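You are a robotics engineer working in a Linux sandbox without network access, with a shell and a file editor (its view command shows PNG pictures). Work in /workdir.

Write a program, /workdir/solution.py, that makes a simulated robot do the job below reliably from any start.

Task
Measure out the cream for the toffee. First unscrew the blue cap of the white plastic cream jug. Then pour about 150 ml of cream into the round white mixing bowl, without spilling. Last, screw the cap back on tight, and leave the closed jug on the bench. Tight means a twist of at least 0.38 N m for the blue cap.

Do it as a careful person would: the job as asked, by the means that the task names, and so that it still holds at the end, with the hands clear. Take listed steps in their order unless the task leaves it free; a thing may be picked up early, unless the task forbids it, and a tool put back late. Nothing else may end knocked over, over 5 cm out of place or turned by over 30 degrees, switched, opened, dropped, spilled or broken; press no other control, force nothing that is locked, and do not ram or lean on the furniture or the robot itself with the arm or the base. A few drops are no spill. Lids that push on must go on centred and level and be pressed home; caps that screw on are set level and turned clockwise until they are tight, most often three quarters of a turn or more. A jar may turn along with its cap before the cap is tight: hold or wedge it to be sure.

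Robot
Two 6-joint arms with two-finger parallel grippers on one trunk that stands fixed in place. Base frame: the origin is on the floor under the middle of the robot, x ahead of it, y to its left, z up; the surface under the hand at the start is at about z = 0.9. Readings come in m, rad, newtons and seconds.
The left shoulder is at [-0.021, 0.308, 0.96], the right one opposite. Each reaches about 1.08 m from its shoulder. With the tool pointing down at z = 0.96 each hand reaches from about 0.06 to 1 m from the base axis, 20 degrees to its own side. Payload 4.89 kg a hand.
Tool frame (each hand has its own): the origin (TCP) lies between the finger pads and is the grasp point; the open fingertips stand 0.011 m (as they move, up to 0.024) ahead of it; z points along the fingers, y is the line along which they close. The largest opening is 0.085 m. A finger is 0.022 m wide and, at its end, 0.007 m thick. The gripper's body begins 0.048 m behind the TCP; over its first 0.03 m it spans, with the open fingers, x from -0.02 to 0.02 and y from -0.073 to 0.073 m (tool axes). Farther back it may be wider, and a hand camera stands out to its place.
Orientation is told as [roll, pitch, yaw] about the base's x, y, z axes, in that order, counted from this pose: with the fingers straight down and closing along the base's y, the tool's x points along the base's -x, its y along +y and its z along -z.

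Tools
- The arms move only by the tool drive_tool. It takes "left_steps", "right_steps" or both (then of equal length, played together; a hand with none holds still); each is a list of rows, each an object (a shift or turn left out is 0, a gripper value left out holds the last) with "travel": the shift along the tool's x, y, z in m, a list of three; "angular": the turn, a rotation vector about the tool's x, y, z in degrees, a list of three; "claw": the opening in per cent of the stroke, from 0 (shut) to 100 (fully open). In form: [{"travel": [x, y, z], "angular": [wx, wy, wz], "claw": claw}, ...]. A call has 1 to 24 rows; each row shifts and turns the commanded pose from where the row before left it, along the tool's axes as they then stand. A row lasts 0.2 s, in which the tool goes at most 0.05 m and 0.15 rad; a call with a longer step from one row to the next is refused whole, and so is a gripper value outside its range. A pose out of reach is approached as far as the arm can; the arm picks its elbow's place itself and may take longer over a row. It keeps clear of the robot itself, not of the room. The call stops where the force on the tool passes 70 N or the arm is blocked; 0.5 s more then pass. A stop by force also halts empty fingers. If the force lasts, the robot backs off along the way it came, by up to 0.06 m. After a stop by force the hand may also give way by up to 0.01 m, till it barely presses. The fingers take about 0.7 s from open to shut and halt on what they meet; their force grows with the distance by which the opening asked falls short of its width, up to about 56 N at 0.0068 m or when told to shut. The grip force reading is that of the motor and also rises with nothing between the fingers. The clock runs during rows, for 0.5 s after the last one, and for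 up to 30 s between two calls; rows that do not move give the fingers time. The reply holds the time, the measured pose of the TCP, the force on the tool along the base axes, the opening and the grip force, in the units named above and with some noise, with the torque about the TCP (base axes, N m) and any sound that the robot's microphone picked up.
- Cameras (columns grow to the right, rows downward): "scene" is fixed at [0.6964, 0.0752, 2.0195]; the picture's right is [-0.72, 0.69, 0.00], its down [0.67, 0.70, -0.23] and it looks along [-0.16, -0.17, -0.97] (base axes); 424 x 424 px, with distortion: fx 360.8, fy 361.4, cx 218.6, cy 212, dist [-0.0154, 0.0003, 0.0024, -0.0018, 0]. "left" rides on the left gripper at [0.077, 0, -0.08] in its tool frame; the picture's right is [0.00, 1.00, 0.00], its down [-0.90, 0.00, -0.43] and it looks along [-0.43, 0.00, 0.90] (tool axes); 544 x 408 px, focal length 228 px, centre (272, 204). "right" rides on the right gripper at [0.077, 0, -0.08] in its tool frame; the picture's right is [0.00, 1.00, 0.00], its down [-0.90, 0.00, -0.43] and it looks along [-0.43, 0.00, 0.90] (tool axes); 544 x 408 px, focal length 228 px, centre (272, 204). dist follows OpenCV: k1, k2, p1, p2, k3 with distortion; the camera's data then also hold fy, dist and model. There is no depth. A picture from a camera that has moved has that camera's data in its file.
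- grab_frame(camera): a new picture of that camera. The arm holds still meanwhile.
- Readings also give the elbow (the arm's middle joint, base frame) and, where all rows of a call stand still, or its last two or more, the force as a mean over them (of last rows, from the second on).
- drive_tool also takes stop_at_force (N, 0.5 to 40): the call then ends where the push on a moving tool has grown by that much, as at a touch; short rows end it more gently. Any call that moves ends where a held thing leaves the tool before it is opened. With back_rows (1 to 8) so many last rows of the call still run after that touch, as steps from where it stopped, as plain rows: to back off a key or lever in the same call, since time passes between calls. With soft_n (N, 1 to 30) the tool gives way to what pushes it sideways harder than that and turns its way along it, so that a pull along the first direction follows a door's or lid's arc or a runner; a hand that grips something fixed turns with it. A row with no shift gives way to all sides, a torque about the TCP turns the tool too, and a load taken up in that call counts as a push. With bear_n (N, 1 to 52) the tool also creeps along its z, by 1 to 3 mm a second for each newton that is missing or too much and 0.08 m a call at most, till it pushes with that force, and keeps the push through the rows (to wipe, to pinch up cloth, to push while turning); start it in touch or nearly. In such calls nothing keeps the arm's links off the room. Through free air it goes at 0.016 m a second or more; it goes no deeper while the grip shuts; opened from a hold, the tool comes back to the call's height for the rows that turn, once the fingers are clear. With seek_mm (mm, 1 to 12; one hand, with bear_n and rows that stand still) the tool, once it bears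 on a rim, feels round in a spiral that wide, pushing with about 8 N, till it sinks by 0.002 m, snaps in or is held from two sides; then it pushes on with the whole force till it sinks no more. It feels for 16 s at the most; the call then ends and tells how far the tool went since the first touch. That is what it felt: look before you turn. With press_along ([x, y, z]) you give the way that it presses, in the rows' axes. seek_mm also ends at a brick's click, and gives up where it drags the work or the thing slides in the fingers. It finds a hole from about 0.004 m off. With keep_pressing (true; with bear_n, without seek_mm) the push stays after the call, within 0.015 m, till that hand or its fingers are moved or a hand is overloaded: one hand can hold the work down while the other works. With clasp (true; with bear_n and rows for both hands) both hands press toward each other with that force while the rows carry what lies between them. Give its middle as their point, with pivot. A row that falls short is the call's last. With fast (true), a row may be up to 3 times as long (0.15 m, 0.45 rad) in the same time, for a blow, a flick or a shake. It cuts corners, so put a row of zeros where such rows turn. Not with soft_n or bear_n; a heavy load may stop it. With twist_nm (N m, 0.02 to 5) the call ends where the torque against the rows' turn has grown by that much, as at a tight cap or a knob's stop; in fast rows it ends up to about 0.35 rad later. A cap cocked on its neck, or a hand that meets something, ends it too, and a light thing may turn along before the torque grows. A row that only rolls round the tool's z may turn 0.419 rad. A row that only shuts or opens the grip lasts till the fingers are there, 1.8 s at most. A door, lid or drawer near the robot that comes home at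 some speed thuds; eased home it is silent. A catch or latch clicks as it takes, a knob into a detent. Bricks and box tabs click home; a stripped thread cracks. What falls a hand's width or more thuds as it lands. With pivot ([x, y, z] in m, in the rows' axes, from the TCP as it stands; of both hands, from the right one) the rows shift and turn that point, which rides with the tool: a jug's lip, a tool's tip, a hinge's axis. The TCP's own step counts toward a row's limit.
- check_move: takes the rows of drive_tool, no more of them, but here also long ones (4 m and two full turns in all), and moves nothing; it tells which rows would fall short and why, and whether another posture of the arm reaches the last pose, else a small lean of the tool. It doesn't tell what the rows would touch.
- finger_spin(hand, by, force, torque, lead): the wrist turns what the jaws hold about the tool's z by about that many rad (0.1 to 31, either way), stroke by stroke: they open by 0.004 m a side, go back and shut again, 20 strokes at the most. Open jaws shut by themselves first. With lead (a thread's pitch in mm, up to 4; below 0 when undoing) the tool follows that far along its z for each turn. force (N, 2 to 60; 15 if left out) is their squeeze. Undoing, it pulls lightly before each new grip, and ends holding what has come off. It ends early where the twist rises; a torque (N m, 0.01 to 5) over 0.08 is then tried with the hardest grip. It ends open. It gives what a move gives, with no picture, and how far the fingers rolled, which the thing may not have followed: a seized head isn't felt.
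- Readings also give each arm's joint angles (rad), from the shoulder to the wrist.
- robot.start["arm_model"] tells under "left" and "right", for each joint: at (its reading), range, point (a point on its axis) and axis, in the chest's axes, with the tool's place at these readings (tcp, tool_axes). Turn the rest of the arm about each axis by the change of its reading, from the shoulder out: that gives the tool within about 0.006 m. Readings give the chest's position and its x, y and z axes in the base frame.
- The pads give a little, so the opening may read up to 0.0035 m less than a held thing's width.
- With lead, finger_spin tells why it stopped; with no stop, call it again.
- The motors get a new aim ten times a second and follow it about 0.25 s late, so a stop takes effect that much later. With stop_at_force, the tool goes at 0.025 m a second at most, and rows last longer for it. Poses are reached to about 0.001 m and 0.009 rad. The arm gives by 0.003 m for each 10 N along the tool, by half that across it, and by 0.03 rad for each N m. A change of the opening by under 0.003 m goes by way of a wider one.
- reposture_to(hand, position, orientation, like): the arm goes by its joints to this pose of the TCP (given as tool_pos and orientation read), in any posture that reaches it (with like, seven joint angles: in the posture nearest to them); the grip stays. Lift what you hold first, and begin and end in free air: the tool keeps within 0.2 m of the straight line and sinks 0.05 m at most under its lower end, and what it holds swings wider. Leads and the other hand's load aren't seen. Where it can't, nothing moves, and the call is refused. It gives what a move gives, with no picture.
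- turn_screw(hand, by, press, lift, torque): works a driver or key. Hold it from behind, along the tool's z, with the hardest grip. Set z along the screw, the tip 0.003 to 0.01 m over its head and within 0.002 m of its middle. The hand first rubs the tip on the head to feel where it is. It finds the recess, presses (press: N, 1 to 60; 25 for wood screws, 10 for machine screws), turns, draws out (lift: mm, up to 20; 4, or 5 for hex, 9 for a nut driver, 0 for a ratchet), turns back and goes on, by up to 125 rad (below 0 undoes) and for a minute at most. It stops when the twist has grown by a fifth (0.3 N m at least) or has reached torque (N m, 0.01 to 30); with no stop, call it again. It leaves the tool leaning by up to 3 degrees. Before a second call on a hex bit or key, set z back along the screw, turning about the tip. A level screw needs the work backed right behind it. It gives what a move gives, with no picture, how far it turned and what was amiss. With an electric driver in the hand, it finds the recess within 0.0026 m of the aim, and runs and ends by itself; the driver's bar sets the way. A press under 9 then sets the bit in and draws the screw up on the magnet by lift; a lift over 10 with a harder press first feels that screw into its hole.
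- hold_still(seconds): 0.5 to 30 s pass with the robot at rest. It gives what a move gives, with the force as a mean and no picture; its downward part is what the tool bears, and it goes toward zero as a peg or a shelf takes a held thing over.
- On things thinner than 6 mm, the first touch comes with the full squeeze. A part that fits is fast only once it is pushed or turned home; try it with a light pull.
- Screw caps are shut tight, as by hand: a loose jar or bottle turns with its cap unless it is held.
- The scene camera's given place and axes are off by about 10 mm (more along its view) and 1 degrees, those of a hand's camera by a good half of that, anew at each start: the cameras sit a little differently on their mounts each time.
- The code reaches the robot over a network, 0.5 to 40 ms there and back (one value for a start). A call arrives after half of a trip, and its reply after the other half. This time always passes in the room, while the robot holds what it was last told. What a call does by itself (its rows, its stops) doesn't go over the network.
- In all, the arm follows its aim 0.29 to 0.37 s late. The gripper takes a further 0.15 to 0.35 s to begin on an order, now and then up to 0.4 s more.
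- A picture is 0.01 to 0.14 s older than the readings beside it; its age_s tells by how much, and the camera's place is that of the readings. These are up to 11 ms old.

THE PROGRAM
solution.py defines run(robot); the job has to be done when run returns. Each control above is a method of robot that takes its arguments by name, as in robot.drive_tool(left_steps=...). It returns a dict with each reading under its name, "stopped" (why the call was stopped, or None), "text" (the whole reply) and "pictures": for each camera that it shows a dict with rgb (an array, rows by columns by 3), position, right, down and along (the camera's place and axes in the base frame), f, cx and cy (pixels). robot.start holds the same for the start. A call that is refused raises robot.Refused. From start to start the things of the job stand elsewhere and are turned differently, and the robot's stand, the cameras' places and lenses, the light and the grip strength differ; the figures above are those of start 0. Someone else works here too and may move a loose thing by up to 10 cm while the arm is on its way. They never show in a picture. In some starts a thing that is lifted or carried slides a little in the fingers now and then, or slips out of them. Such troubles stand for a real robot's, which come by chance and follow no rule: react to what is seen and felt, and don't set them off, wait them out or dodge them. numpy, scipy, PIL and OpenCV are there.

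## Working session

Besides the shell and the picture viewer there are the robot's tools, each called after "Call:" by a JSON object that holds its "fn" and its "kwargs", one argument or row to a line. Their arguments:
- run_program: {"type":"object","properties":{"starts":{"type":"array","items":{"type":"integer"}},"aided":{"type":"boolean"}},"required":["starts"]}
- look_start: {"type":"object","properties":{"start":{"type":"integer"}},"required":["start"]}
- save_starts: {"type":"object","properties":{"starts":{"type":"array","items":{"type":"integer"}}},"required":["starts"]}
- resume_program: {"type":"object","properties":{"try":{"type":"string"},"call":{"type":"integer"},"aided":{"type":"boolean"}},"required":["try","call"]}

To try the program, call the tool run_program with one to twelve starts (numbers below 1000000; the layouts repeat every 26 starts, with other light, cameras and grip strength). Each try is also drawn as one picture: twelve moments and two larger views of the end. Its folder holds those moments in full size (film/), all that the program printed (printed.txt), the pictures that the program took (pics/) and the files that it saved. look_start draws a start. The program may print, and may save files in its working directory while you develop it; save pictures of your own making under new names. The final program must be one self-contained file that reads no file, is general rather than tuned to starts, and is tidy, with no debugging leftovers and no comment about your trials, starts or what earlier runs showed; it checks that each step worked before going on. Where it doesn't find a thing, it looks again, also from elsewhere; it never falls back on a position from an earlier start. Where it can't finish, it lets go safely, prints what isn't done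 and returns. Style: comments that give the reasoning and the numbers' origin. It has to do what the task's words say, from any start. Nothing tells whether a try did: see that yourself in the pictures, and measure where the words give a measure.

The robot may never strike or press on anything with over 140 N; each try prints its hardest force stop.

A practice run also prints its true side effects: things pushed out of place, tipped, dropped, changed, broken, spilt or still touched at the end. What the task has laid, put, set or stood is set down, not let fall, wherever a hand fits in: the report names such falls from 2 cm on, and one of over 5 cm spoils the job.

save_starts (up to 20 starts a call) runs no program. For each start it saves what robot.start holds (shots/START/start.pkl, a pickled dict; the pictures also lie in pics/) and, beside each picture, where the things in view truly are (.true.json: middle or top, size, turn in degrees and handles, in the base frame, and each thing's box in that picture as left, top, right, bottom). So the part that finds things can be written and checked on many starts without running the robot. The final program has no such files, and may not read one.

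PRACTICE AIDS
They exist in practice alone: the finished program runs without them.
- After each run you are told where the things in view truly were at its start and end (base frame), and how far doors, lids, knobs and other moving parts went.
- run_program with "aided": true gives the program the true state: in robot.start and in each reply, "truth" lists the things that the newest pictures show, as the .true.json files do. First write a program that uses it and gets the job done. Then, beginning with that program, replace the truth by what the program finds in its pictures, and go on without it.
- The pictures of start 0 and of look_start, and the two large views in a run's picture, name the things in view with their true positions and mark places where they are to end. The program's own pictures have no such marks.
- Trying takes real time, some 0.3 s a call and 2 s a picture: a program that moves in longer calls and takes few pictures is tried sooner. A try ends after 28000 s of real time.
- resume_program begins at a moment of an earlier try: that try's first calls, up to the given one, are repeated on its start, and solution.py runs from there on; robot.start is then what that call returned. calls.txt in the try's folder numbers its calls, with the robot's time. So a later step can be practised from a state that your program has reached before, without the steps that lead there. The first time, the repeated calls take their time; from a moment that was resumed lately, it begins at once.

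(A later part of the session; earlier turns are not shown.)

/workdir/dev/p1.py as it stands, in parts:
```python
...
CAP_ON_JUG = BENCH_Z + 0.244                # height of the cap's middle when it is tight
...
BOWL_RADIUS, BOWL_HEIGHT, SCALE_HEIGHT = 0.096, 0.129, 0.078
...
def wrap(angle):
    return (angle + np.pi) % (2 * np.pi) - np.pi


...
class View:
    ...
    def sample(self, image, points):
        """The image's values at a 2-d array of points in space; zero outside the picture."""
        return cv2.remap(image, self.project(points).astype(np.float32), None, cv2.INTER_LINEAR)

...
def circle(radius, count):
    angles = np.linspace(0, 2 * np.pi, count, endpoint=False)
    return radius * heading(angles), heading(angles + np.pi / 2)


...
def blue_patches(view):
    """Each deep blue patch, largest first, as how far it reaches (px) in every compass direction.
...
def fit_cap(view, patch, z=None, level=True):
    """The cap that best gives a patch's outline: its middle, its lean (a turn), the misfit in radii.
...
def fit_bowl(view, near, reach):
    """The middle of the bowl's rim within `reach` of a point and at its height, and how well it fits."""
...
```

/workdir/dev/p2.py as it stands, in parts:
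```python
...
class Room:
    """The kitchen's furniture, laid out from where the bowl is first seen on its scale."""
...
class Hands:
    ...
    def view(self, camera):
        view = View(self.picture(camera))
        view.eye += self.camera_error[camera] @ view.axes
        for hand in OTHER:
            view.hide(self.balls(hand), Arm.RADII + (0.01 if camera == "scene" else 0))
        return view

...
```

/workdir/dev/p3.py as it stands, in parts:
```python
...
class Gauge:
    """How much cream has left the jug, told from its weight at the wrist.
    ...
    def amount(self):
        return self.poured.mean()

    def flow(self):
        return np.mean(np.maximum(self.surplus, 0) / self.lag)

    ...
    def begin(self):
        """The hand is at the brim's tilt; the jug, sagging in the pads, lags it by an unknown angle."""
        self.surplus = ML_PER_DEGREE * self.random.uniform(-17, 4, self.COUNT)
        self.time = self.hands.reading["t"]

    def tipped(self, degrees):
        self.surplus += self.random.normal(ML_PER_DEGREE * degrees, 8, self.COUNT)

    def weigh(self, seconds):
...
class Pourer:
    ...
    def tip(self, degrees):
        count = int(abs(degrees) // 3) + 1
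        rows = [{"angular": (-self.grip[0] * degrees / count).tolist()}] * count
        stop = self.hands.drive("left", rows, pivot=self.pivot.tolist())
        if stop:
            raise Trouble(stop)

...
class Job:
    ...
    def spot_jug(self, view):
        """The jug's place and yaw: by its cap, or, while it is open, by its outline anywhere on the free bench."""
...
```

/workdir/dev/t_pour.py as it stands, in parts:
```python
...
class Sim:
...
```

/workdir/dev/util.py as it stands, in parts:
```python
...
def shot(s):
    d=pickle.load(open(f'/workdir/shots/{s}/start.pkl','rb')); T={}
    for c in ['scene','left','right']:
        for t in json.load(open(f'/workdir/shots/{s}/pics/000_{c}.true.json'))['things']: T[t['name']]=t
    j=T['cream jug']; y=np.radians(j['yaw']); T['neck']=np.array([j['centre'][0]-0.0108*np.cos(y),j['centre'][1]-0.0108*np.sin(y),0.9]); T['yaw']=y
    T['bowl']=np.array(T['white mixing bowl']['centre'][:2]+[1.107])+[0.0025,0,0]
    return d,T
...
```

```bash
cd /workdir; cat dev/t_pour.py; for r in 019_start1025 018_start1014 015_start23; do echo == $r; grep weigh runs/$r/printed.txt | cut -c1-110; done
```

```text
import numpy as np
K=0.00981
class Sim:
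    def __init__(s,r,kind):
        s.r=r; s.t=0; s.m=0; s.a=-50; s.slope=r.uniform(45,60); s.on=r.normal(5.5,1.5) if kind!='wide' else r.uniform(-3,13)
        s.p=1 if kind!='pow' else r.uniform(1,2); s.tau=r.uniform(7,12) if kind!='wide' else r.uniform(4,16); s.slide=r.uniform(10,60) if kind=='slide' else 1e9
    def run(s,T):
        ms=[]
        for _ in range(int(round(T/0.1))):
            if s.t>s.slide: s.on+=s.r.choice([-1,1])*s.r.uniform(1,4); s.slide=1e9
            e=max(0,(s.a-s.on)*s.slope-s.m); s.m+=0.1*55*(e/55)**s.p/s.tau; s.t+=0.1; ms.append(s.m)
        return np.mean(ms)
    def tip(s,d): s.run(0.4); s.a+=d+s.r.normal(0,0.08); s.run(0.5)
    def load(s,T): m=s.run(T); s.run(0.5); return 10.3-K*m+s.r.normal()*0.12/T**.5

def pf(S,W=20,W2=15,extra=8,cap=50,jump=0.01,step=0.8,T=2,q=75,aim=147,a0=-3,ok=145):
    r=np.random.default_rng(0); N=6000
    full=S.load(W)+0.12/W**.5*r.normal(size=N); S.t=0; S.a=a0
    P=np.stack([full,np.zeros(N),53*r.uniform(-18,3,N),np.exp(r.uniform(np.log(4),np.log(16),N))]); last=[S.t]
    def weigh(T):
        w=S.load(T); dt=S.t-last[0]; last[0]=S.t
        P[2]+=r.normal(size=N)*np.where(r.random(N)<jump,150,3); P[3]*=np.exp(0.03*r.normal(size=N))
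        out=lambda t:np.maximum(P[2],0)*(1-np.exp(-t/P[3]))
        mis=(P[0]-K*(P[1]+out(dt-T/2-0.5))-w)/(0.12/T**.5); o=out(dt); P[1]+=o; P[2]-=o
        l=np.exp(-0.5*(mis**2-(mis**2).min())); P[:]=P[:,np.searchsorted(np.cumsum(l/l.sum()),(np.arange(N)+0.5)/N)]
    def tip(d): S.tip(d); P[2]+=53*d+8*r.normal(size=N)
    for k in range(3):
        for _ in range(80):
            weigh(T); m=P[1].mean(); flow=(np.maximum(P[2],0)/P[3]).mean()
            if m+(0.5+T*0.6)*flow>(aim if k==0 else 150): break
            d=(min(cap,150-m+extra)-np.percentile(P[2],q))/53
            if d>0.15 or d<-0.5: tip(min(d,step))
        tip(-4); weigh(W2)
        if P[1].mean()>ok: break
        tip(min(3.5,-np.percentile(P[2],q)/53))
for kw in (dict(aim=149,ok=144,step=1,cap=60,a0=-1),dict(aim=149,ok=143,step=1,cap=60,a0=-1,T=1.5,extra=12,W2=12),dict(aim=149,ok=143,step=1.2,cap=80,a0=-1,T=1.5,extra=12,W2=12),dict(aim=149,ok=143,step=1,cap=60,a0=-1,T=1.5,extra=12,W2=12,jump=0.003)):
    print(kw)
    for kind in ('nom','wide','pow','slide'):
        r=np.random.default_rng(1); o=[]
        for i in range(150):
            S=Sim(r,kind); pf(S,**kw); o.append((S.m,S.t))
        o=np.array(o); print('  ',kind,'mean %.1f sd %.1f'%(o[:,0].mean(),o[:,0].std()),np.percentile(o[:,0],[0,2,98,100]).round(),'t %.0f'%o[:,1].mean())
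== 019_start1025
[133] weigh 2 -10.197 est 0.258 1.723 surplus [-659.3539 -189.5527] lag 8.706 10.310
[137] weigh 2 -1.846 est 0.330 1.919 surplus [-620.5825 -170.6884] lag 8.700 10.312
[140] weigh 2 -4.555 est 0.277 1.704 surplus [-589.5675 -166.4882] lag 8.686 10.315
[143] weigh 2 -0.441 est 0.392 2.136 surplus [-546.435  -146.6255] lag 8.675 10.316
[147] weigh 2 -11.859 est 0.136 1.021 surplus [-516.9897 -160.2315] lag 8.655 10.324
[150] weigh 2 3.249 est 0.702 2.967 surplus [-470.1164 -121.3512] lag 8.687 10.322
[154] weigh 2 10.862 est 2.994 7.175 surplus [-401.6705  -38.1753] lag 8.734 10.317
[157] weigh 2 13.298 est 5.777 10.172 surplus [-331.7956   14.7206] lag 8.951 10.310
[160] weigh 2 21.290 est 22.316 14.151 surplus [16.6289 50.968 ] lag 9.564 10.309
[163] weigh 2 36.912 est 39.648 7.706 surplus [20.1114 45.9152] lag 9.672 10.312
[166] weigh 2 48.126 est 51.795 7.117 surplus [16.6628 40.8742] lag 9.547 10.312
[170] weigh 2 40.729 est 54.338 7.017 surplus [12.0529 34.5869] lag 9.238 10.310
[173] weigh 2 54.911 est 63.447 7.108 surplus [15.3072 38.2885] lag 9.293 10.309
[176] weigh 2 95.757 est 88.387 7.379 surplus [21.1478 46.6718] lag 8.755 10.309
[180] weigh 2 90.665 est 97.932 6.726 surplus [15.0422 39.4328] lag 9.019 10.309
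[183] weigh 2 117.185 est 115.774 6.745 surplus [19.04   44.2896] lag 8.950 10.310
[186] weigh 2 134.507 est 129.467 6.479 surplus [14.684  38.7255] lag 9.036 10.310
[188] weigh 2 104.878 est 124.179 6.146 surplus [ 4.4768 19.4763] lag 7.821 10.309
[191] weigh 2 144.625 est 139.723 6.246 surplus [13.61   32.0362] lag 8.384 10.309
[194] weigh 2 129.294 est 140.059 6.360 surplus [ 5.8025 19.3035] lag 7.887 10.308
[196] weigh 2 149.718 est 146.379 6.077 surplus [ 4.8798 18.0877] lag 8.363 10.309
[199] weigh 2 143.587 est 147.629 5.887 surplus [ 2.4915 12.3527] lag 8.044 10.309
[216] weigh 15 134.314 est 137.686 3.813 surplus [-218.267  -204.6328] lag 6.043 10.308
[218] weigh 2 139.423 est 137.838 3.722 surplus [-218.5974 -204.142 ] lag 6.044 10.308
[222] weigh 2 125.083 est 136.755 3.641 surplus [-168.8157 -149.7989] lag 5.949 10.307
[225] weigh 2 155.705 est 138.710 4.881 surplus [-116.9844  -92.9072] lag 6.044 10.307
[228] weigh 2 153.748 est 139.818 4.958 surplus [-65.5907 -38.2192] lag 6.184 10.308
[232] weigh 2 127.233 est 139.756 4.315 surplus [-20.3993   1.4933] lag 6.109 10.308
[235] weigh 2 136.422 est 141.759 5.348 surplus [-10.3106   7.4667] lag 6.124 10.308
[238] weigh 2 146.629 est 146.555 7.224 surplus [ 0.025  10.5211] lag 6.182 10.308
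[241] weigh 2 145.634 est 146.949 7.063 surplus [-1.9141  6.0234] lag 6.205 10.309
[243] weigh 2 165.937 est 156.818 6.577 surplus [2.0412 7.6557] lag 6.394 10.308
[260] weigh 15 160.791 est 159.834 3.663 surplus [-212.5601 -199.1855] lag 6.479 10.307
Poured 160 ml of cream, by weight.
== 018_start1014
[152] weigh 2 4.743 est 1.648 5.618 surplus [-637.0308 -135.8352] lag 8.766 10.297
[156] weigh 2 -8.824 est 0.162 1.222 surplus [-628.467  -180.3015] lag 8.677 10.303
[159] weigh 2 -18.517 est 0.089 0.859 surplus [-595.9277 -188.549 ] lag 8.689 10.318
[162] weigh 2 -7.733 est 0.204 1.380 surplus [-560.3998 -174.5798] lag 8.665 10.324
[166] weigh 2 1.360 est 0.580 2.603 surplus [-514.7259 -145.0741] lag 8.690 10.323
[169] weigh 2 6.078 est 1.131 4.213 surplus [-465.5445 -110.2488] lag 8.745 10.320
[172] weigh 2 -14.443 est 0.112 0.980 surplus [-443.8889 -133.5698] lag 8.627 10.328
[176] weigh 2 -8.815 est 0.229 1.449 surplus [-406.0172 -111.9488] lag 8.619 10.334
[179] weigh 2 15.067 est 5.200 8.808 surplus [-307.3296   15.8455] lag 8.704 10.328
[183] weigh 2 42.057 est 44.842 8.467 surplus [32.9164 60.4112] lag 8.058 10.333
[185] weigh 2 73.842 est 69.011 7.261 surplus [19.8073 46.8886] lag 7.126 10.334
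[188] weigh 2 68.612 est 78.535 6.910 surplus [11.9977 34.7884] lag 7.196 10.333
[192] weigh 2 97.191 est 98.043 6.797 surplus [17.9227 41.2787] lag 7.413 10.333
[195] weigh 2 102.228 est 110.194 6.802 surplus [14.2978 35.6924] lag 7.385 10.333
[198] weigh 2 115.453 est 121.863 6.853 surplus [13.1466 32.6249] lag 7.318 10.333
[201] weigh 2 153.189 est 142.019 8.857 surplus [15.3149 38.8793] lag 8.228 10.333
[204] weigh 2 145.137 est 147.348 6.005 surplus [ 9.9401 28.4102] lag 8.311 10.334
[220] weigh 15 159.277 est 156.373 3.331 surplus [-192.6525 -170.6439] lag 9.684 10.333
Poured 156 ml of cream, by weight.
== 015_start23
[147] weigh 2 13.384 est 7.065 12.197 surplus [-546.3871   32.0842] lag 8.962 10.411
[151] weigh 2 -2.085 est 0.326 2.098 surplus [-642.1003 -183.4416] lag 8.711 10.410
[154] weigh 2 -5.707 est 0.218 1.458 surplus [-604.7159 -170.2055] lag 8.678 10.414
[157] weigh 2 0.407 est 0.477 2.498 surplus [-562.5501 -149.8728] lag 8.681 10.414
[161] weigh 2 -1.534 est 0.385 2.064 surplus [-527.7871 -148.9657] lag 8.681 10.415
[164] weigh 2 10.138 est 2.361 6.224 surplus [-463.1912  -62.9783] lag 8.726 10.409
[167] weigh 2 18.875 est 14.065 14.453 surplus [-232.9226   44.5215] lag 9.064 10.405
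[171] weigh 2 24.147 est 29.076 11.189 surplus [16.2057 41.5594] lag 9.540 10.407
[174] weigh 2 -8.015 est 0.621 3.248 surplus [-422.4677 -100.5029] lag 8.836 10.391
[177] weigh 2 -7.553 est 0.255 1.418 surplus [-381.9844 -105.7982] lag 8.851 10.396
[180] weigh 2 16.400 est 6.658 9.354 surplus [-273.196    26.6661] lag 8.942 10.391
[184] weigh 2 31.387 est 35.332 8.135 surplus [30.6526 55.3563] lag 9.245 10.398
[186] weigh 2 41.652 est 45.605 6.691 surplus [21.9136 45.8349] lag 9.451 10.399
[190] weigh 2 75.266 est 68.009 7.104 surplus [24.019  47.3454] lag 9.387 10.398
[192] weigh 2 44.597 est 63.996 6.299 surplus [ 9.0482 28.4368] lag 8.911 10.397
[195] weigh 2 78.226 est 80.020 6.436 surplus [21.7031 42.8603] lag 9.057 10.397
[199] weigh 2 93.526 est 95.369 6.533 surplus [20.7366 42.553 ] lag 9.121 10.397
[202] weigh 2 121.151 est 116.437 6.853 surplus [21.8243 44.3186] lag 8.726 10.398
[204] weigh 2 101.682 est 116.413 6.165 surplus [11.5534 30.163 ] lag 8.862 10.397
[208] weigh 2 131.282 est 130.229 6.279 surplus [16.1987 36.2135] lag 9.091 10.398
[210] weigh 2 146.625 est 141.335 6.169 surplus [13.9095 33.5241] lag 9.397 10.398
[213] weigh 2 139.483 est 144.696 5.930 surplus [ 8.6253 25.0696] lag 9.276 10.398
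[215] weigh 2 157.895 est 152.360 5.946 surplus [ 8.5195 25.029 ] lag 9.960 10.399
[232] weigh 15 147.746 est 148.983 3.537 surplus [-207.732 -190.488] lag 9.338 10.399
Poured 149 ml of cream, by weight.
```

```bash
cd /workdir; cat > dev/t_pour2.py <<'EOF'
import sys; sys.path.insert(0,'/workdir/dev')
import numpy as np
src=open('dev/t_pour.py').read().split('def pf')[0]; exec(src)
exec(open('dev/p1.py').read()+open('dev/p2.py').read()+open('dev/p3.py').read())
def log(*a): pass
class H:
    def __init__(s,S): s.S=S; s.reading={'t':0}
    def load(s,h,T): w=s.S.load(T); s.reading['t']=s.S.t; return w
def policy(T1=2,T2=2,sw=40,extra=10,cap=55,ok=6,W=20,W2=15,stopm=1):
    def f(S):
        h=H(S); g=Gauge(h,W); S.t=0; h.reading['t']=0; S.a=-1; g.begin()
        for _ in range(4):
            for _ in range(50):
                T=T1 if 150-g.amount()>sw or np.percentile(g.surplus,75)<-50 else T2
                g.weigh(T); missing=150-g.amount()
                if missing<stopm+(0.7+T/2)*g.flow(): break
                d=min((min(missing+extra,cap)-np.percentile(g.surplus,75))/53,1)
                if not -0.5<d<0.15: S.tip(d); g.tipped(d)
            S.tip(-4); g.tipped(-4); g.weigh(W2)
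            if g.amount()>150-ok: break
    return f
Gauge.COUNT=3000
for kw in (dict(),dict(T2=4),dict(T2=4,ok=8),dict(T2=5,sw=30,ok=8,extra=8),dict(T2=4,ok=8,W=30),dict(T2=6,ok=8,W=30,extra=6)):
    print(kw)
    for kind in ('nom','wide','pow','slide'):
        r=np.random.default_rng(1); o=[]
        for i in range(200):
            S=Sim(r,kind); policy(**kw)(S); o.append((S.m,S.t))
        o=np.array(o); print('  ',kind,'mean %.1f sd %.1f'%(o[:,0].mean(),o[:,0].std()),np.percentile(o[:,0],[0,2,98,100]).round(),'t %.0f'%o[:,1].mean(),flush=True)
EOF
time python3 dev/t_pour2.py
```

```text
{}
   nom mean 151.5 sd 5.3 [139. 141. 163. 165.] t 85
   wide mean 152.1 sd 6.1 [139. 141. 166. 178.] t 82
   pow mean 151.8 sd 5.3 [139. 142. 163. 168.] t 85
   slide mean 158.9 sd 16.3 [138. 143. 211. 253.] t 86
{'T2': 4}
   nom mean 151.9 sd 5.1 [139. 142. 163. 169.] t 87
   wide mean 153.5 sd 5.9 [140. 142. 166. 184.] t 83
   pow mean 152.7 sd 5.4 [140. 143. 164. 175.] t 89
   slide mean 164.0 sd 21.5 [133. 143. 218. 270.] t 88
{'T2': 4, 'ok': 8}
   nom mean 151.8 sd 5.1 [139. 142. 163. 169.] t 85
   wide mean 152.4 sd 6.4 [140. 142. 168. 172.] t 82
   pow mean 152.6 sd 5.8 [138. 140. 164. 169.] t 86
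   slide mean 160.3 sd 19.6 [133. 139. 218. 270.] t 85
{'T2': 5, 'sw': 30, 'ok': 8, 'extra': 8}
   nom mean 152.3 sd 6.8 [139. 141. 167. 178.] t 85
   wide mean 152.1 sd 5.8 [140. 142. 165. 176.] t 85
   pow mean 151.9 sd 6.3 [137. 140. 165. 171.] t 85
   slide mean 162.0 sd 20.9 [135. 140. 239. 267.] t 89
{'T2': 4, 'ok': 8, 'W': 30}
   nom mean 151.6 sd 5.5 [134. 142. 164. 167.] t 83
   wide mean 152.9 sd 6.1 [137. 142. 168. 177.] t 83
   pow mean 151.9 sd 5.6 [135. 141. 163. 175.] t 85
   slide mean 161.8 sd 20.6 [139. 142. 232. 271.] t 86
{'T2': 6, 'ok': 8, 'W': 30, 'extra': 6}
   nom mean 151.9 sd 5.3 [137. 142. 164. 167.] t 88
   wide mean 152.7 sd 5.6 [138. 142. 165. 169.] t 87
   pow mean 151.7 sd 5.4 [140. 142. 163. 170.] t 89
   slide mean 161.7 sd 19.9 [138. 142. 226. 258.] t 91
real	1m21.560s
user	1m20.215s
sys	0m0.213s
```

```bash
cd /workdir; cat > dev/t3.py <<'EOF'
import sys; sys.path.insert(0,'/workdir/dev')
from util import *
exec(open('dev/p1.py').read()+open('dev/p2.py').read()+open('dev/p3.py').read())
L=[]
def log(*a): L.append(a)
class Rb:
    class Refused(Exception): pass
for s in list(range(26))+list(range(1000,1040)):
    d,T=shot(s); r=Rb(); r.start=dict(d); J=Job(r); H=J.hands; H.picture=lambda c:d['pictures'][c]
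    ahead = np.array([0.6, 0.05, 1.107])
    rough,sc=fit_bowl(H.view('scene'),ahead,0.35)
    out=f"{s} bowl {sc:.2f} {(1000*(rough-T['bowl'])[:2]).round()} |"
    J.room=H.room=Room(T['bowl'])
    if sc>0.5: H.camera_error['scene']=H.view('scene').axes@(T['bowl']-rough)
    for c in ('scene','left','right'):
        v=H.view(c); P=blue_patches(v); F=[fit_cap(v,p,CAP_ON_JUG) for p in P]
        out+=f" {c[0]}:"+" ".join(f"({1000*np.linalg.norm((f[0]-T['neck'])[:2]):.0f},{f[2]:.2f})" for f in F if f[2]<0.35)
        L.clear(); f=J.spot_jug(v)
        if f is not None: out+=f" JUG {L[-1][3]:.2f} {np.degrees(wrap(f[1]-T['yaw'])):.0f}"
        elif L[-1][3]>0: out+=f" low {L[-1][3]:.2f}"
    print(out,flush=True)
EOF
time python3 dev/t3.py
```

```text
0 bowl 0.77 [-3. -3.] | s:(8,0.02) JUG 0.72 1 l: r:(19,0.03) JUG 0.73 -173
1 bowl 0.82 [-6.  5.] | s:(8,0.03) JUG 0.56 1 l:(9,0.03) JUG 0.82 -1 r:(5,0.03) JUG 0.85 178
2 bowl 0.87 [-8. -7.] | s:(9,0.02) JUG 0.76 -3 l: r:(4,0.02) JUG 0.75 178
3 bowl 0.75 [ 3. 33.] | s:(9,0.02) JUG 0.66 1 l: r:(10,0.03) JUG 0.78 -178
4 bowl 0.89 [  3. -10.] | s:(5,0.01) JUG 0.73 3 l:(9,0.05) JUG 0.86 5 r:(10,0.03) JUG 0.82 1
5 bowl 0.90 [6. 0.] | s:(10,0.14) JUG 0.55 0 l:(5,0.02) JUG 0.82 -170 r:(8,0.04) JUG 0.84 1
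6 bowl 0.84 [ 11. -16.] | s:(3,0.02) (400,0.19) JUG 0.84 -0 l: r:(13,0.06) JUG 0.73 -173
7 bowl 0.85 [-5.  6.] | s:(6,0.01) JUG 0.60 -6 l:(7,0.04) JUG 0.82 175 r:(8,0.04) JUG 0.78 -2
8 bowl 0.89 [4. 2.] | s:(2,0.02) JUG 0.68 0 l: r:(8,0.02) JUG 0.89 3
9 bowl 0.72 [-10.  -3.] | s:(12,0.03) JUG 0.86 -3 l:(11,0.05) JUG 0.81 1 r:(6,0.02) JUG 0.80 1
10 bowl 0.87 [-5.  2.] | s:(0,0.01) JUG 0.74 -1 l: r:(2,0.03) JUG 0.74 -3
11 bowl 0.92 [-19.  -4.] | s:(9,0.03) JUG 0.71 0 l:(8,0.03) JUG 0.82 -2 r:(11,0.02) JUG 0.71 0
12 bowl 0.87 [ 6. 13.] | s:(10,0.01) JUG 0.68 -2 l:(19,0.02) JUG 0.83 3 r:(5,0.03) JUG 0.77 0
13 bowl 0.89 [-17.   5.] | s:(11,0.02) JUG 0.87 1 l:(19,0.28) r:(7,0.03) JUG 0.80 -2
14 bowl 0.88 [-6.  7.] | s:(4,0.02) JUG 0.68 4 l: r:(0,0.04) JUG 0.70 1
15 bowl 0.85 [12.  0.] | s:(6,0.02) JUG 0.76 -3 l: r:(15,0.04) JUG 0.81 4
16 bowl 0.89 [ 6. 11.] | s:(7,0.02) JUG 0.63 2 l:(9,0.01) JUG 0.81 3 r:(7,0.02) JUG 0.85 -2
17 bowl 0.90 [18. -8.] | s:(7,0.01) JUG 0.72 2 l:(1,0.04) JUG 0.87 1 r:(4,0.01) JUG 0.69 -2
18 bowl 0.88 [-34.   9.] | s:(6,0.02) JUG 0.64 -1 l:(13,0.02) JUG 0.85 0 r:(8,0.15) JUG 0.78 -1
19 bowl 0.77 [ -7. -24.] | s:(9,0.02) JUG 0.85 2 l:(12,0.21) r:(10,0.03) JUG 0.83 -2
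20 bowl 0.89 [-2. 15.] | s:(5,0.01) JUG 0.78 0 l: r:(1,0.04) JUG 0.73 7
21 bowl 0.84 [3. 0.] | s:(5,0.03) JUG 0.72 2 l:(14,0.13) JUG 0.82 -5 r:(8,0.06) JUG 0.82 0
22 bowl 0.85 [-3.  4.] | s:(15,0.03) JUG 0.73 -1 l:(11,0.02) JUG 0.82 -0 r:(6,0.03) JUG 0.81 3
23 bowl 0.94 [-10.   6.] | s:(7,0.01) JUG 0.57 -2 l:(17,0.06) JUG 0.86 3 r:(13,0.02) JUG 0.85 179
24 bowl 0.91 [-10.  14.] | s:(13,0.03) JUG 0.65 -2 l:(40,0.29) r:(10,0.01) JUG 0.77 3
25 bowl 0.69 [-4. 16.] | s:(14,0.03) JUG 0.75 -3 l:(2,0.04) JUG 0.83 -2 r:(6,0.02) JUG 0.71 174
1000 bowl 0.91 [26.  0.] | s:(5,0.01) JUG 0.60 -3 l:(15,0.04) JUG 0.82 0 r:(5,0.05) JUG 0.72 -7
1001 bowl 0.92 [-3. 21.] | s:(11,0.03) JUG 0.71 3 l: r:(6,0.02) JUG 0.77 -3
1002 bowl 0.85 [ -7. -17.] | s:(3,0.02) JUG 0.68 1 l:(7,0.03) JUG 0.93 2 r:(9,0.05) JUG 0.74 1
1003 bowl 0.91 [-16. -13.] | s:(2,0.02) JUG 0.87 3 l: r:(20,0.11) JUG 0.60 8
1004 bowl 0.88 [18. -2.] | s:(6,0.02) JUG 0.68 1 l:(4,0.03) JUG 0.80 3 r:(7,0.02) JUG 0.83 3
1005 bowl 0.85 [-22. -11.] | s:(5,0.02) JUG 0.77 -2 l:(6,0.26) r:(2,0.01) JUG 0.77 -2
1006 bowl 0.90 [13.  3.] | s:(10,0.04) JUG 0.70 2 l:(8,0.03) JUG 0.87 -1 r:
1007 bowl 0.88 [-6. -6.] | s:(4,0.03) JUG 0.76 4 l:(7,0.20) r:(6,0.03) JUG 0.81 0
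1008 bowl 0.91 [13.  4.] | s:(5,0.03) JUG 0.72 1 l: r:(25,0.32)
1009 bowl 0.93 [3. 3.] | s:(9,0.03) JUG 0.69 1 l: r:(6,0.01) JUG 0.81 -3
1010 bowl 0.90 [ 5. 11.] | s:(1,0.01) JUG 0.72 -2 l:(7,0.09) JUG 0.95 2 r:(5,0.03) JUG 0.80 1
1011 bowl 0.87 [-8.  9.] | s:(6,0.01) JUG 0.58 -2 l:(19,0.08) JUG 0.85 3 r:(5,0.03) JUG 0.81 180
1012 bowl 0.90 [-30.   5.] | s:(3,0.01) JUG 0.74 -5 l: r:(9,0.04) JUG 0.80 -5
1013 bowl 0.75 [ -4. -27.] | s:(4,0.01) JUG 0.57 -18 l:(1,0.01) JUG 0.84 0 r:(4,0.04) JUG 0.67 175
1014 bowl 0.81 [ 14. -16.] | s:(1,0.04) JUG 0.80 -1 l: r:(12,0.08) JUG 0.77 1
1015 bowl 0.88 [ 14. -17.] | s:(9,0.03) JUG 0.77 -3 l:(6,0.05) JUG 0.79 -1 r:(5,0.04) JUG 0.82 -179
1016 bowl 0.84 [ 7. 15.] | s:(1,0.01) JUG 0.73 1 l:(26,0.19) r:(10,0.03) JUG 0.69 178
1017 bowl 0.93 [-12.  -6.] | s:(8,0.03) JUG 0.81 -3 l: r:(15,0.04) JUG 0.72 177
1018 bowl 0.87 [-16.   8.] | s:(6,0.01) JUG 0.66 2 l:(9,0.07) JUG 0.87 -8 r:(15,0.03) JUG 0.75 -3
1019 bowl 0.87 [-11.  11.] | s:(2,0.02) JUG 0.75 0 l:(8,0.04) JUG 0.84 -5 r:(9,0.03) JUG 0.83 -2
1020 bowl 0.80 [15.  3.] | s:(5,0.03) JUG 0.69 1 l: r:(16,0.03) JUG 0.72 4
1021 bowl 0.85 [ 8. -1.] | s:(4,0.02) JUG 0.74 -1 l:(19,0.06) JUG 0.88 4 r:(6,0.03) JUG 0.81 1
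1022 bowl 0.84 [-23.  -2.] | s:(7,0.01) JUG 0.68 -1 l: r:(4,0.05) JUG 0.84 0
1023 bowl 0.79 [12. -4.] | s:(6,0.01) JUG 0.76 0 l:(23,0.06) JUG 0.82 -7 r:(6,0.02) JUG 0.76 2
1024 bowl 0.76 [22. 19.] | s:(11,0.02) JUG 0.71 3 l: r:
1025 bowl 0.82 [10. 32.] | s:(7,0.01) JUG 0.77 3 l:(9,0.02) JUG 0.83 0 r:(5,0.02) JUG 0.75 -4
1026 bowl 0.80 [3. 7.] | s:(3,0.02) JUG 0.75 2 l:(15,0.01) JUG 0.75 2 r:(10,0.05) JUG 0.77 -6
1027 bowl 0.92 [-14.  11.] | s:(6,0.01) JUG 0.68 4 l: r:(7,0.03) JUG 0.80 -1
1028 bowl 0.85 [ -9. -20.] | s:(4,0.02) JUG 0.63 2 l: r:(16,0.05) JUG 0.65 3
1029 bowl 0.92 [-5. 15.] | s:(4,0.01) JUG 0.89 1 l:(47,0.26) r:(4,0.14) JUG 0.81 4
1030 bowl 0.87 [ -8. -18.] | s:(1,0.01) JUG 0.85 -2 l:(5,0.01) JUG 0.78 2 r:(4,0.04) JUG 0.84 -1
1031 bowl 0.82 [14. -2.] | s:(9,0.03) JUG 0.78 2 l:(7,0.02) JUG 0.86 1 r:(3,0.08) JUG 0.81 -4
1032 bowl 0.91 [11. -1.] | s:(1,0.01) JUG 0.69 4 l:(15,0.02) JUG 0.83 -3 r:(2,0.03) JUG 0.90 0
1033 bowl 0.84 [-0. -8.] | s:(3,0.01) JUG 0.65 1 l:(3,0.02) JUG 0.86 -1 r:(4,0.02) JUG 0.84 -2
1034 bowl 0.91 [-0. 13.] | s:(3,0.02) JUG 0.71 -2 l: r:(12,0.05) JUG 0.72 -7
1035 bowl 0.89 [ 7. -8.] | s:(5,0.03) JUG 0.71 1 l:(17,0.02) JUG 0.84 -4 r:(10,0.03) JUG 0.77 -1
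1036 bowl 0.77 [-23.   8.] | s:(9,0.04) JUG 0.79 -0 l:(16,0.07) JUG 0.94 -2 r:(7,0.02) JUG 0.83 1
1037 bowl 0.81 [10.  0.] | s:(2,0.02) JUG 0.78 0 l:(5,0.03) JUG 0.81 -1 r:(10,0.02) JUG 0.79 178
1038 bowl 0.85 [-27.  -7.] | s:(5,0.02) JUG 0.79 -5 l:(29,0.27) r:(1,0.02) JUG 0.78 -2
1039 bowl 0.88 [-14. 300.] | s:(292,0.02) JUG 0.70 -3 l:(7,0.02) JUG 0.81 0 r:(4,0.03) JUG 0.69 -3
real	1m43.062s
user	1m35.986s
sys	0m9.707s
```

```bash
cd /workdir; ls -la dev/p*.py solution.py; python3 -c "
import cv2
im=cv2.imread('shots/1039/pics/000_scene.png'); cv2.imwrite('dev/m.png',cv2.resize(im,None,fx=2,fy=2,interpolation=cv2.INTER_CUBIC))"
```

```text
-rw-r--r-- 1 agent agent 13919 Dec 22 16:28 dev/p1.py
-rw-r--r-- 1 agent agent 16271 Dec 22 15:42 dev/p2.py
-rw-r--r-- 1 agent agent 29591 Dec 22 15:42 dev/p3.py
-rw-r--r-- 1 agent agent 61274 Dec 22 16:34 solution.py
```

View /workdir/dev/m.png

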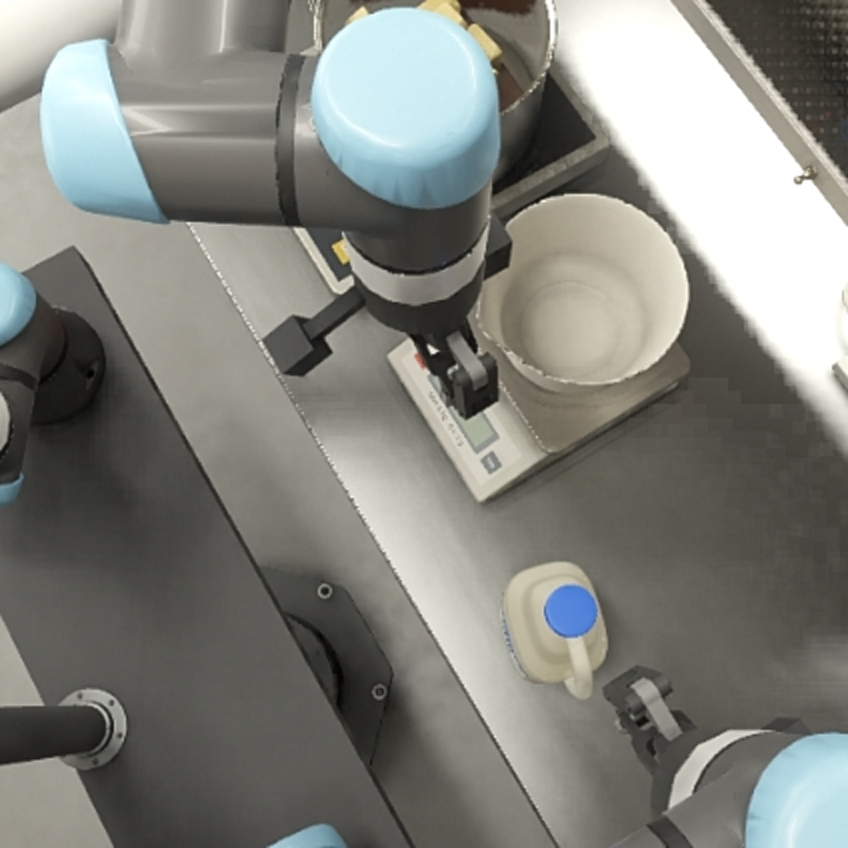

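```bash
cd /workdir; cat > dev/t4.py <<'EOF'
import sys; sys.path.insert(0,'/workdir/dev')
from util import *
exec(open('dev/p1.py').read()+open('dev/p2.py').read()+open('dev/p3.py').read())
def log(*a): pass
class Rb:
    class Refused(Exception): pass
rows=[]
for s in list(range(26))+list(range(1000,1040)):
    d,T=shot(s); r=Rb(); r.start=dict(d); J=Job(r); H=J.hands; H.picture=lambda c:d['pictures'][c]
    out=f"{s}"
    for c in ('scene','left'):
        v=H.view(c); w=v.rgb.min(2); 
        for name,p in (('B',T['bowl']),('P',T['bowl']+[0,0.3,0])):
            rim,sc=fit_bowl(v,p,0.06)
            pts=np.vstack([circle(k*BOWL_RADIUS,40)[0] for k in (0.4,0.6,0.8)])[None]+rim
            f=v.sample(v.free,pts)[0]>0.9; a=v.sample(w,pts)[0][f]
            if len(a)>3:
                out+=f" | {c[0]}{name} {sc:.2f} vis {f.mean():.2f} {np.percentile(a,[10,50,90]).round()}"
                rows.append((c=='scene',name=='B',sc,f.mean(),*np.percentile(a,[10,50,90]),np.median(w),np.percentile(w,95)))
    if s%6==1: print(out)
R=np.array(rows)
for c in (1,0):
    for b in (1,0):
        X=R[(R[:,0]==c)&(R[:,1]==b)]; print('scene' if c else 'left','bowl' if b else 'pan',len(X)); 
        if len(X): print(np.percentile(np.column_stack([X[:,2:],X[:,4]/X[:,7],X[:,5]/X[:,7]]),[0,10,50,90,100],axis=0).round(2))
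EOF
time python3 dev/t4.py
```

```text
1 | sB 0.83 vis 1.00 [126. 173. 198.] | sP 0.69 vis 0.47 [ 22.  60. 123.] | lB 0.73 vis 0.98 [159. 186. 205.] | lP 0.58 vis 0.71 [ 41.  96. 159.]
7 | sB 0.85 vis 1.00 [147. 187. 210.] | sP 0.64 vis 0.83 [ 37.  73. 173.] | lB 0.82 vis 0.84 [207. 233. 251.] | lP 0.62 vis 0.85 [ 56. 118. 206.]
13 | sB 0.89 vis 1.00 [152. 193. 204.] | sP 0.57 vis 0.25 [ 35.  69. 120.] | lB 0.69 vis 0.97 [184. 210. 228.] | lP 0.41 vis 0.71 [ 58. 109. 196.]
19 | sB 0.77 vis 1.00 [115. 154. 182.] | sP 0.62 vis 1.00 [ 13.  47. 160.] | lB 0.86 vis 0.88 [179. 200. 219.] | lP 0.61 vis 0.84 [ 41. 102. 174.]
25 | sB 0.69 vis 1.00 [116. 172. 195.] | sP 0.63 vis 0.83 [ 26.  66. 167.] | lB 0.80 vis 0.96 [162. 189. 207.] | lP 0.48 vis 0.93 [ 19.  95. 165.]
1003 | sB 0.91 vis 1.00 [165. 208. 224.] | sP 0.62 vis 0.42 [ 50. 123. 155.] | lB 0.91 vis 1.00 [206. 229. 245.]
1009 | sB 0.94 vis 1.00 [116. 152. 191.] | sP 0.54 vis 0.13 [32. 52. 95.] | lB 0.72 vis 0.69 [197. 215. 227.] | lP 0.42 vis 0.63 [ 50.  96. 185.]
1015 | sB 0.87 vis 1.00 [100. 136. 163.] | sP 0.67 vis 0.20 [ 25.  42. 100.] | lB 0.75 vis 1.00 [183. 212. 227.] | lP 0.49 vis 0.78 [ 47.  95. 160.]
1021 | sB 0.85 vis 1.00 [144. 190. 212.] | sP 0.87 vis 0.47 [ 34.  62. 131.] | lB 0.74 vis 1.00 [188. 214. 231.] | lP 0.64 vis 0.59 [ 60. 113. 195.]
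1027 | sB 0.92 vis 1.00 [127. 170. 200.] | sP 0.66 vis 0.59 [ 31.  59. 128.] | lB 0.74 vis 1.00 [178. 200. 223.] | lP 0.52 vis 0.63 [ 72. 106. 190.]
1033 | sB 0.85 vis 1.00 [126. 167. 195.] | sP 0.68 vis 0.60 [ 37.  65. 138.] | lB 0.83 vis 0.90 [160. 183. 197.] | lP 0.53 vis 0.79 [ 24.  92. 161.]
1039 | sB 0.76 vis 0.86 [136. 162. 179.] | sP 0.89 vis 0.11 [208. 210. 217.] | lB 0.84 vis 1.00 [134. 162. 179.] | lP 0.51 vis 0.96 [ 18.  79. 144.]
scene bowl 66
[[  0.69   0.86  93.31 128.46 144.91  82.   181.     0.81   1.05]
 [  0.77   1.   111.52 147.85 179.19 103.   229.     1.01   1.33]
 [  0.87   1.   130.25 171.79 198.84 114.5  243.5    1.15   1.51]
 [  0.92   1.   156.97 197.54 214.08 130.5  254.     1.3    1.66]
 [  0.94   1.   188.97 240.52 254.82 152.   255.     1.49   1.8 ]]
scene pan 66
[[  0.27   0.05  13.04  33.14  35.96  82.   181.     0.11   0.3 ]
 [  0.46   0.16  16.06  44.85  94.97 103.   229.     0.17   0.41]
 [  0.64   0.48  30.83  62.33 137.   114.5  243.5    0.26   0.53]
 [  0.75   0.96  40.33  86.4  172.8  130.5  254.     0.34   0.74]
 [  0.89   1.   208.14 209.5  217.11 152.   255.     1.96   1.98]]
left bowl 66
[[  0.57   0.35 134.39 159.33 179.45  92.   170.     1.46   1.63]
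 [  0.66   0.73 158.38 182.52 197.19 101.   181.5    1.54   1.76]
 [  0.81   1.   179.46 200.2  218.24 109.   196.     1.63   1.83]
 [  0.91   1.   206.29 231.07 250.03 126.5  221.5    1.7    1.9 ]
 [  0.98   1.   244.72 254.44 254.99 156.   255.     1.83   2.  ]]
left pan 65
[[  0.4    0.05   9.62  42.48  80.56  92.   170.     0.1    0.42]
 [  0.43   0.35  19.44  80.26 146.81 101.   181.4    0.19   0.77]
 [  0.55   0.65  47.17  99.27 178.28 109.   196.     0.43   0.92]
 [  0.65   0.84  77.98 120.57 208.02 125.6  221.6    0.7    0.97]
 [  0.73   0.96 116.73 170.83 236.92 156.   255.     1.14   1.67]]
real	0m13.989s
user	0m12.811s
sys	0m1.080s
```

```bash
cd /workdir; ls runs/015_start23 | head; python3 - <<'EOF'
import re
for l in open('/workdir/runs/015_start23/trace.txt').read().split('\n')[:24]:
    a=l.split("('l'"); 
    if len(a)>1: print(a[0][:90], '|', l.split("('r'")[1][:260])
EOF
cut -c1-200 runs/005_start23/printed.txt | head -30
```

```text
calls.txt
film
film.png
pics
printed.txt
solution.py
trace.txt
3.4 drive_tool {'left_steps': 6}  | , [0.3062, -0.2385, 1.34], [0.0, 0.0, 0.0], [0.4, 0.0, 0.9], [-0.01, 0.01, -0.01], 0.0853)  []
5.5 drive_tool {'left_steps': 3}  | , [0.306, -0.2386, 1.34], [0.0, 0.0, 0.0], [0.4, -0.3, -0.1], [0.01, -0.02, 0.02], 0.0853)  []
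8.2 drive_tool {'right_steps': 9}  | , [0.5763, -0.2266, 1.2247], [-0.002, -0.347, -0.595], [0.7, 0.2, 0.2], [0.04, -0.01, 0.04], 0.0853)  []
9.6 drive_tool {'right_steps': 3}  | , [0.5619, -0.2351, 1.1909], [0.0, -0.349, -0.593], [0.5, -0.1, -0.3], [-0.04, -0.04, -0.03], 0.0853)  []
11.9 drive_tool {'right_steps': 4, 'stop_at_force': 3}  | , [0.577, -0.2433, 1.1479], [0.0, -0.349, -0.593], [0.3, 0.0, 0.1], [-0.03, 0.0, 0.01], 0.0853)  []
12.9 drive_tool {'right_steps': 2}  | , [0.5736, -0.2415, 1.1501], [0.0, -0.349, -0.593], [0.7, -0.6, -0.8], [0.02, -0.03, 0.0], 0.0853)  []
13.9 drive_tool {'right_steps': 2}  | , [0.574, -0.2428, 1.1489], [0.0, -0.349, -0.593], [-0.2, 0.9, -0.2], [-0.02, -0.03, -0.02], 0.0853)  []
16.5 drive_tool {'right_steps': 1}  | , [0.5738, -0.2428, 1.1494], [0.003, -0.351, -0.595], [0.89, 0.86, 1.31], [0.01, 0.03, 0.0], 0.0432)  []
19.1 drive_tool {'right_steps': 4}  | , [0.5741, -0.2414, 1.1727], [0.002, -0.354, -0.597], [-0.6, -2.4, 3.0], [-0.05, 0.01, 0.0], 0.0424)  []
23.7 drive_tool {'right_steps': 20}  | , [0.568, -0.1616, 1.1808], [0.014, -0.357, 0.916], [-1.5, -0.2, 16.8], [0.19, 0.48, -0.11], 0.0091)  []
28.5 drive_tool {'right_steps': 20}  | , [0.5521, -0.1337, 1.1804], [-0.002, -0.347, 2.44], [-1.9, -0.8, 19.8], [-0.14, 0.17, -0.15], 0.0026)  []
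29.5 hold_still {'seconds': 0.5}  | , [0.5523, -0.1338, 1.1804], [-0.003, -0.345, 2.444], [-2.75, -0.57, 20.18], [-0.19, 0.13, -0.07], 0.0026)  []
30.5 hold_still {'seconds': 0.5}  | , [0.5523, -0.1338, 1.1805], [-0.003, -0.345, 2.445], [-2.87, -0.63, 20.77], [-0.18, 0.11, -0.06], 0.0025)  []
31.5 hold_still {'seconds': 0.5}  | , [0.5523, -0.1338, 1.1805], [-0.003, -0.345, 2.445], [-2.92, -0.63, 20.44], [-0.16, 0.12, -0.1], 0.0025)  []
32.5 hold_still {'seconds': 0.5}  | , [0.5523, -0.1338, 1.1805], [-0.003, -0.345, 2.445], [-2.83, -0.72, 20.55], [-0.2, 0.14, -0.06], 0.0025)  []
35.4 drive_tool {'right_steps': 1}  | , [0.553, -0.1345, 1.1833], [-0.003, -0.345, 2.445], [-0.22, -0.07, -0.08], [0.0, -0.02, 0.01], 0.0854)  []
37.1 drive_tool {'right_steps': 6}  | , [0.5745, -0.1502, 1.2445], [-0.003, -0.345, 2.445], [-0.3, 0.7, -0.4], [-0.02, -0.02, -0.01], 0.0854)  []
40.4 drive_tool {'right_steps': 13}  | , [0.5512, -0.135, 1.2283], [0.002, -0.002, 1.135], [0.4, -0.1, -0.8], [-0.03, -0.04, -0.01], 0.0854)  []
43.2 drive_tool {'right_steps': 11}  | , [0.3434, -0.2338, 1.3196], [-0.003, -0.296, 0.0], [0.0, 0.4, -0.2], [-0.04, -0.02, -0.01], 0.0854)  []
46.8 drive_tool {'right_steps': 11}  | , [0.6782, -0.1161, 1.2308], [0.0, 0.0, 0.506], [-0.4, -0.3, -0.6], [-0.01, -0.04, 0.04], 0.0854)  []
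48.3 drive_tool {'right_steps': 4}  | , [0.6535, -0.1144, 1.195], [0.0, -0.002, 0.506], [-0.1, 0.2, 0.3], [0.0, 0.01, 0.0], 0.0854)  []
50.8 drive_tool {'right_steps': 4, 'stop_at_force': 3}  | , [0.6527, -0.1142, 1.1475], [0.0, -0.002, 0.506], [1.0, -0.6, -0.4], [0.03, -0.01, 0.04], 0.0854)  []
51.8 drive_tool {'right_steps': 2}  | , [0.652, -0.1151, 1.1493], [0.0, -0.002, 0.506], [0.2, -0.5, 0.0], [0.02, -0.03, -0.01], 0.0854)  []
53.9 drive_tool {'right_steps': 1}  | , [0.6522, -0.1152, 1.1494], [0.0, 0.0, 0.505], [0.04, -0.28, -0.05], [-0.05, 0.03, -0.02], 0.0431)  []
 t 4.8 [0.5736, -0.2441, 1.2153] [-0.002, 0.002, -1.503] F [0.8, -0.7, 0.4] T [0.01, -0.02, -0.01] w 0.0853 0.0 None
 t 5.6 [0.5757, -0.2424, 1.214] [0.0, 0.002, -1.501] F [0.3, -0.3, 0.6] T [0.03, 0.01, 0.0] w 0.0853 0.1 None
 t 7.0 [0.5784, -0.2429, 1.1466] [0.004, -0.002, -1.501] F [0.0, 0.3, -0.2] T [0.0, -0.05, 0.01] w 0.0853 0.1 None
    >> ["right joints allow a turn about the tool's z of: [1.396, -4.538]"]
gripped t 9.2 [0.5774, -0.2432, 1.1485] [0.0, 0.0, -1.499] F [-2.6, 0.09, 4.22] T [0.02, -0.09, 0.01] w 0.0427 48.1 None
lifted t 15.7 [0.5776, -0.2424, 1.1663] [0.002, -0.002, -1.499] F [-0.06, -0.01, -10.42] T [0.02, -0.02, -0.02] w 0.0427 48.2 None
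    TRUE {'name': 'cream jug', 'centre': [0.567, -0.239, 1.042], 'yaw': 163.0, 'tilt': 0, 'foot_top_z': [0.917, 1.166]}
    TRUE {'name': 'blue cap', 'centre': [0.578, -0.242, 1.162], 'yaw': 163.0, 'tilt': 0, 'foot_top_z': [1.154, 1.169]}
 t 21.1 [0.522, -0.129, 1.1686] [0.0, 0.0, 1.494] F [0.4, 0.3, -11.0] T [0.01, 0.2, -0.02] w 0.0445 47.3 None
    TRUE {'name': 'cream jug', 'centre': [0.546, -0.134, 1.036], 'yaw': -25.0, 'tilt': 7, 'foot_top_z': [0.904, 1.168]}
    TRUE {'name': 'blue cap', 'centre': [0.522, -0.13, 1.154], 'yaw': -25.0, 'tilt': 7, 'foot_top_z': [1.143, 1.165]}
STOP stopped in row 5 (right hand): the force on the tool changed by as much as was asked; the commanded pose now lies on the row's line, as far along as the tool got
 t 22.7 [0.5235, -0.1287, 1.1624] [0.0, 0.005, 1.501] F [-0.4, -0.2, -8.6] T [-0.04, 0.19, 0.0] w 0.0445 47.3 stopped in row 5 (right hand): the force on the tool changed by as much as was asked; the 
    >> ["right joints allow a turn about the tool's z of: [4.189, -1.745]", "stopped in row 5 (right hand): the force on the tool changed by as much as was asked; the commanded pose now lies on the ro
    TRUE {'name': 'cream jug', 'centre': [0.577, -0.136, 1.024], 'yaw': -23.0, 'tilt': 0, 'foot_top_z': [0.9, 1.148]}
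    TRUE {'name': 'blue cap', 'centre': [0.567, -0.131, 1.144], 'yaw': -23.0, 'tilt': 0, 'foot_top_z': [1.137, 1.151]}
 t 28.1 [0.421, -0.0799, 1.1959] [-0.002, -1.224, -0.435] F [-0.4, 0.1, -0.2] T [-0.02, -0.03, -0.01] w 0.0853 0.1 None
 t 29.3 [0.4223, -0.0799, 1.0756] [-0.002, -1.224, -0.435] F [-0.1, -0.6, 0.4] T [0.0, 0.01, 0.0] w 0.0853 0.0 None
 t 31.1 [0.5244, -0.1301, 1.078] [0.002, -1.218, -0.435] F [-0.1, 0.7, -0.3] T [0.01, -0.01, 0.02] w 0.0853 0.1 None
gripped t 33.1 [0.5242, -0.1302, 1.0776] [0.005, -1.217, -0.44] F [-0.78, 1.12, 1.02] T [0.03, 0.01, 0.01] w 0.0 38.7 stopped in row 1 (left hand): the held thing left the tool; the commanded pose is 
    TRUE {'name': 'cream jug', 'centre': [0.589, -0.163, 1.024], 'yaw': -18.0, 'tilt': 0, 'foot_top_z': [0.9, 1.148]}
    TRUE {'name': 'blue cap', 'centre': [0.579, -0.16, 1.144], 'yaw': -18.0, 'tilt': 0, 'foot_top_z': [1.137, 1.151]}
 t 34.7 [0.524, -0.1301, 1.0779] [0.005, -1.217, -0.44] F [0.21, -0.09, -0.09] T [-0.04, 0.01, -0.01] w 0.0 39.7 None
 t 36.5 [0.5777, -0.1599, 1.1488] [0.0, 0.002, 1.501] F [-0.5, 0.7, 0.0] T [0.02, 0.0, 0.02] w 0.0849 0.1 None
 t 74.0 [0.5841, -0.1493, 1.1592] [-0.005, 0.01, 2.897] F [0.0, 0.3, 0.7] T [0.0, 0.02, 0.02] w 0.0427 48.0 it has come off its thread and is still held
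 t 74.0 [0.5232, -0.1295, 1.0778] [0.005, -1.217, -0.438] F [-0.5, -0.3, 0.2] T [0.04, 0.04, -0.03] w 0.0 39.5 it has come off its thread and is still held
    >> ['fingers rolled: -7.679', 'strokes: 3', 'stopped: it has come off its thread and is still held']
    TRUE {'name': 'cream jug', 'centre': [0.575, -0.142, 1.024], 'yaw': 143.0, 'tilt': 0, 'foot_top_z': [0.9, 1.148]}
    TRUE {'name': 'blue cap', 'centre': [0.584, -0.149, 1.152], 'yaw': 60.0, 'tilt': 0, 'foot_top_z': [1.144, 1.159]}
```

```bash
cd /workdir; ls runs/015_start23/film runs/009_start23/film; python3 - <<'EOF'
import cv2,glob,numpy as np
fs=sorted(glob.glob('/workdir/runs/015_start23/film/*'))[:6]
ims=[cv2.resize(cv2.imread(f),(520,520)) for f in fs]
cv2.imwrite('/workdir/dev/m.png',np.vstack([np.hstack(ims[:3]),np.hstack(ims[3:6])]))
EOF
head -30 runs/015_start23/calls.txt | cut -c1-160
```

```text
runs/009_start23/film:
00_114s.png
01_114s.png
02_122s.png
03_122s.png
04_122s.png
05_122s.png
06_125s.png
07_125s.png
08_125s.png
09_125s.png
10_125s.png
11_125s.png

runs/015_start23/film:
00_0s.png
01_4s.png
02_24s.png
03_43s.png
04_60s.png
05_79s.png
06_115s.png
07_143s.png
08_171s.png
09_215s.png
10_262s.png
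11_327s.png
1 0.0 s grab_frame
2 0.5 s grab_frame
3 0.9 s grab_frame
4 3.4 s drive_tool
5 3.4 s grab_frame
6 3.5 s grab_frame
7 3.5 s grab_frame
8 5.5 s drive_tool
9 8.2 s drive_tool
10 8.2 s grab_frame
11 9.6 s drive_tool
12 11.9 s drive_tool
13 12.9 s drive_tool
14 13.9 s drive_tool
15 16.5 s drive_tool
16 19.1 s drive_tool
17 23.7 s drive_tool
18 28.5 s drive_tool
19 29.5 s hold_still
20 30.5 s hold_still
21 31.5 s hold_still
22 32.5 s hold_still
23 35.4 s drive_tool
24 37.1 s drive_tool
25 40.4 s drive_tool
26 40.4 s grab_frame
27 43.2 s drive_tool
28 43.3 s grab_frame
29 46.8 s drive_tool
30 46.8 s grab_frame
```

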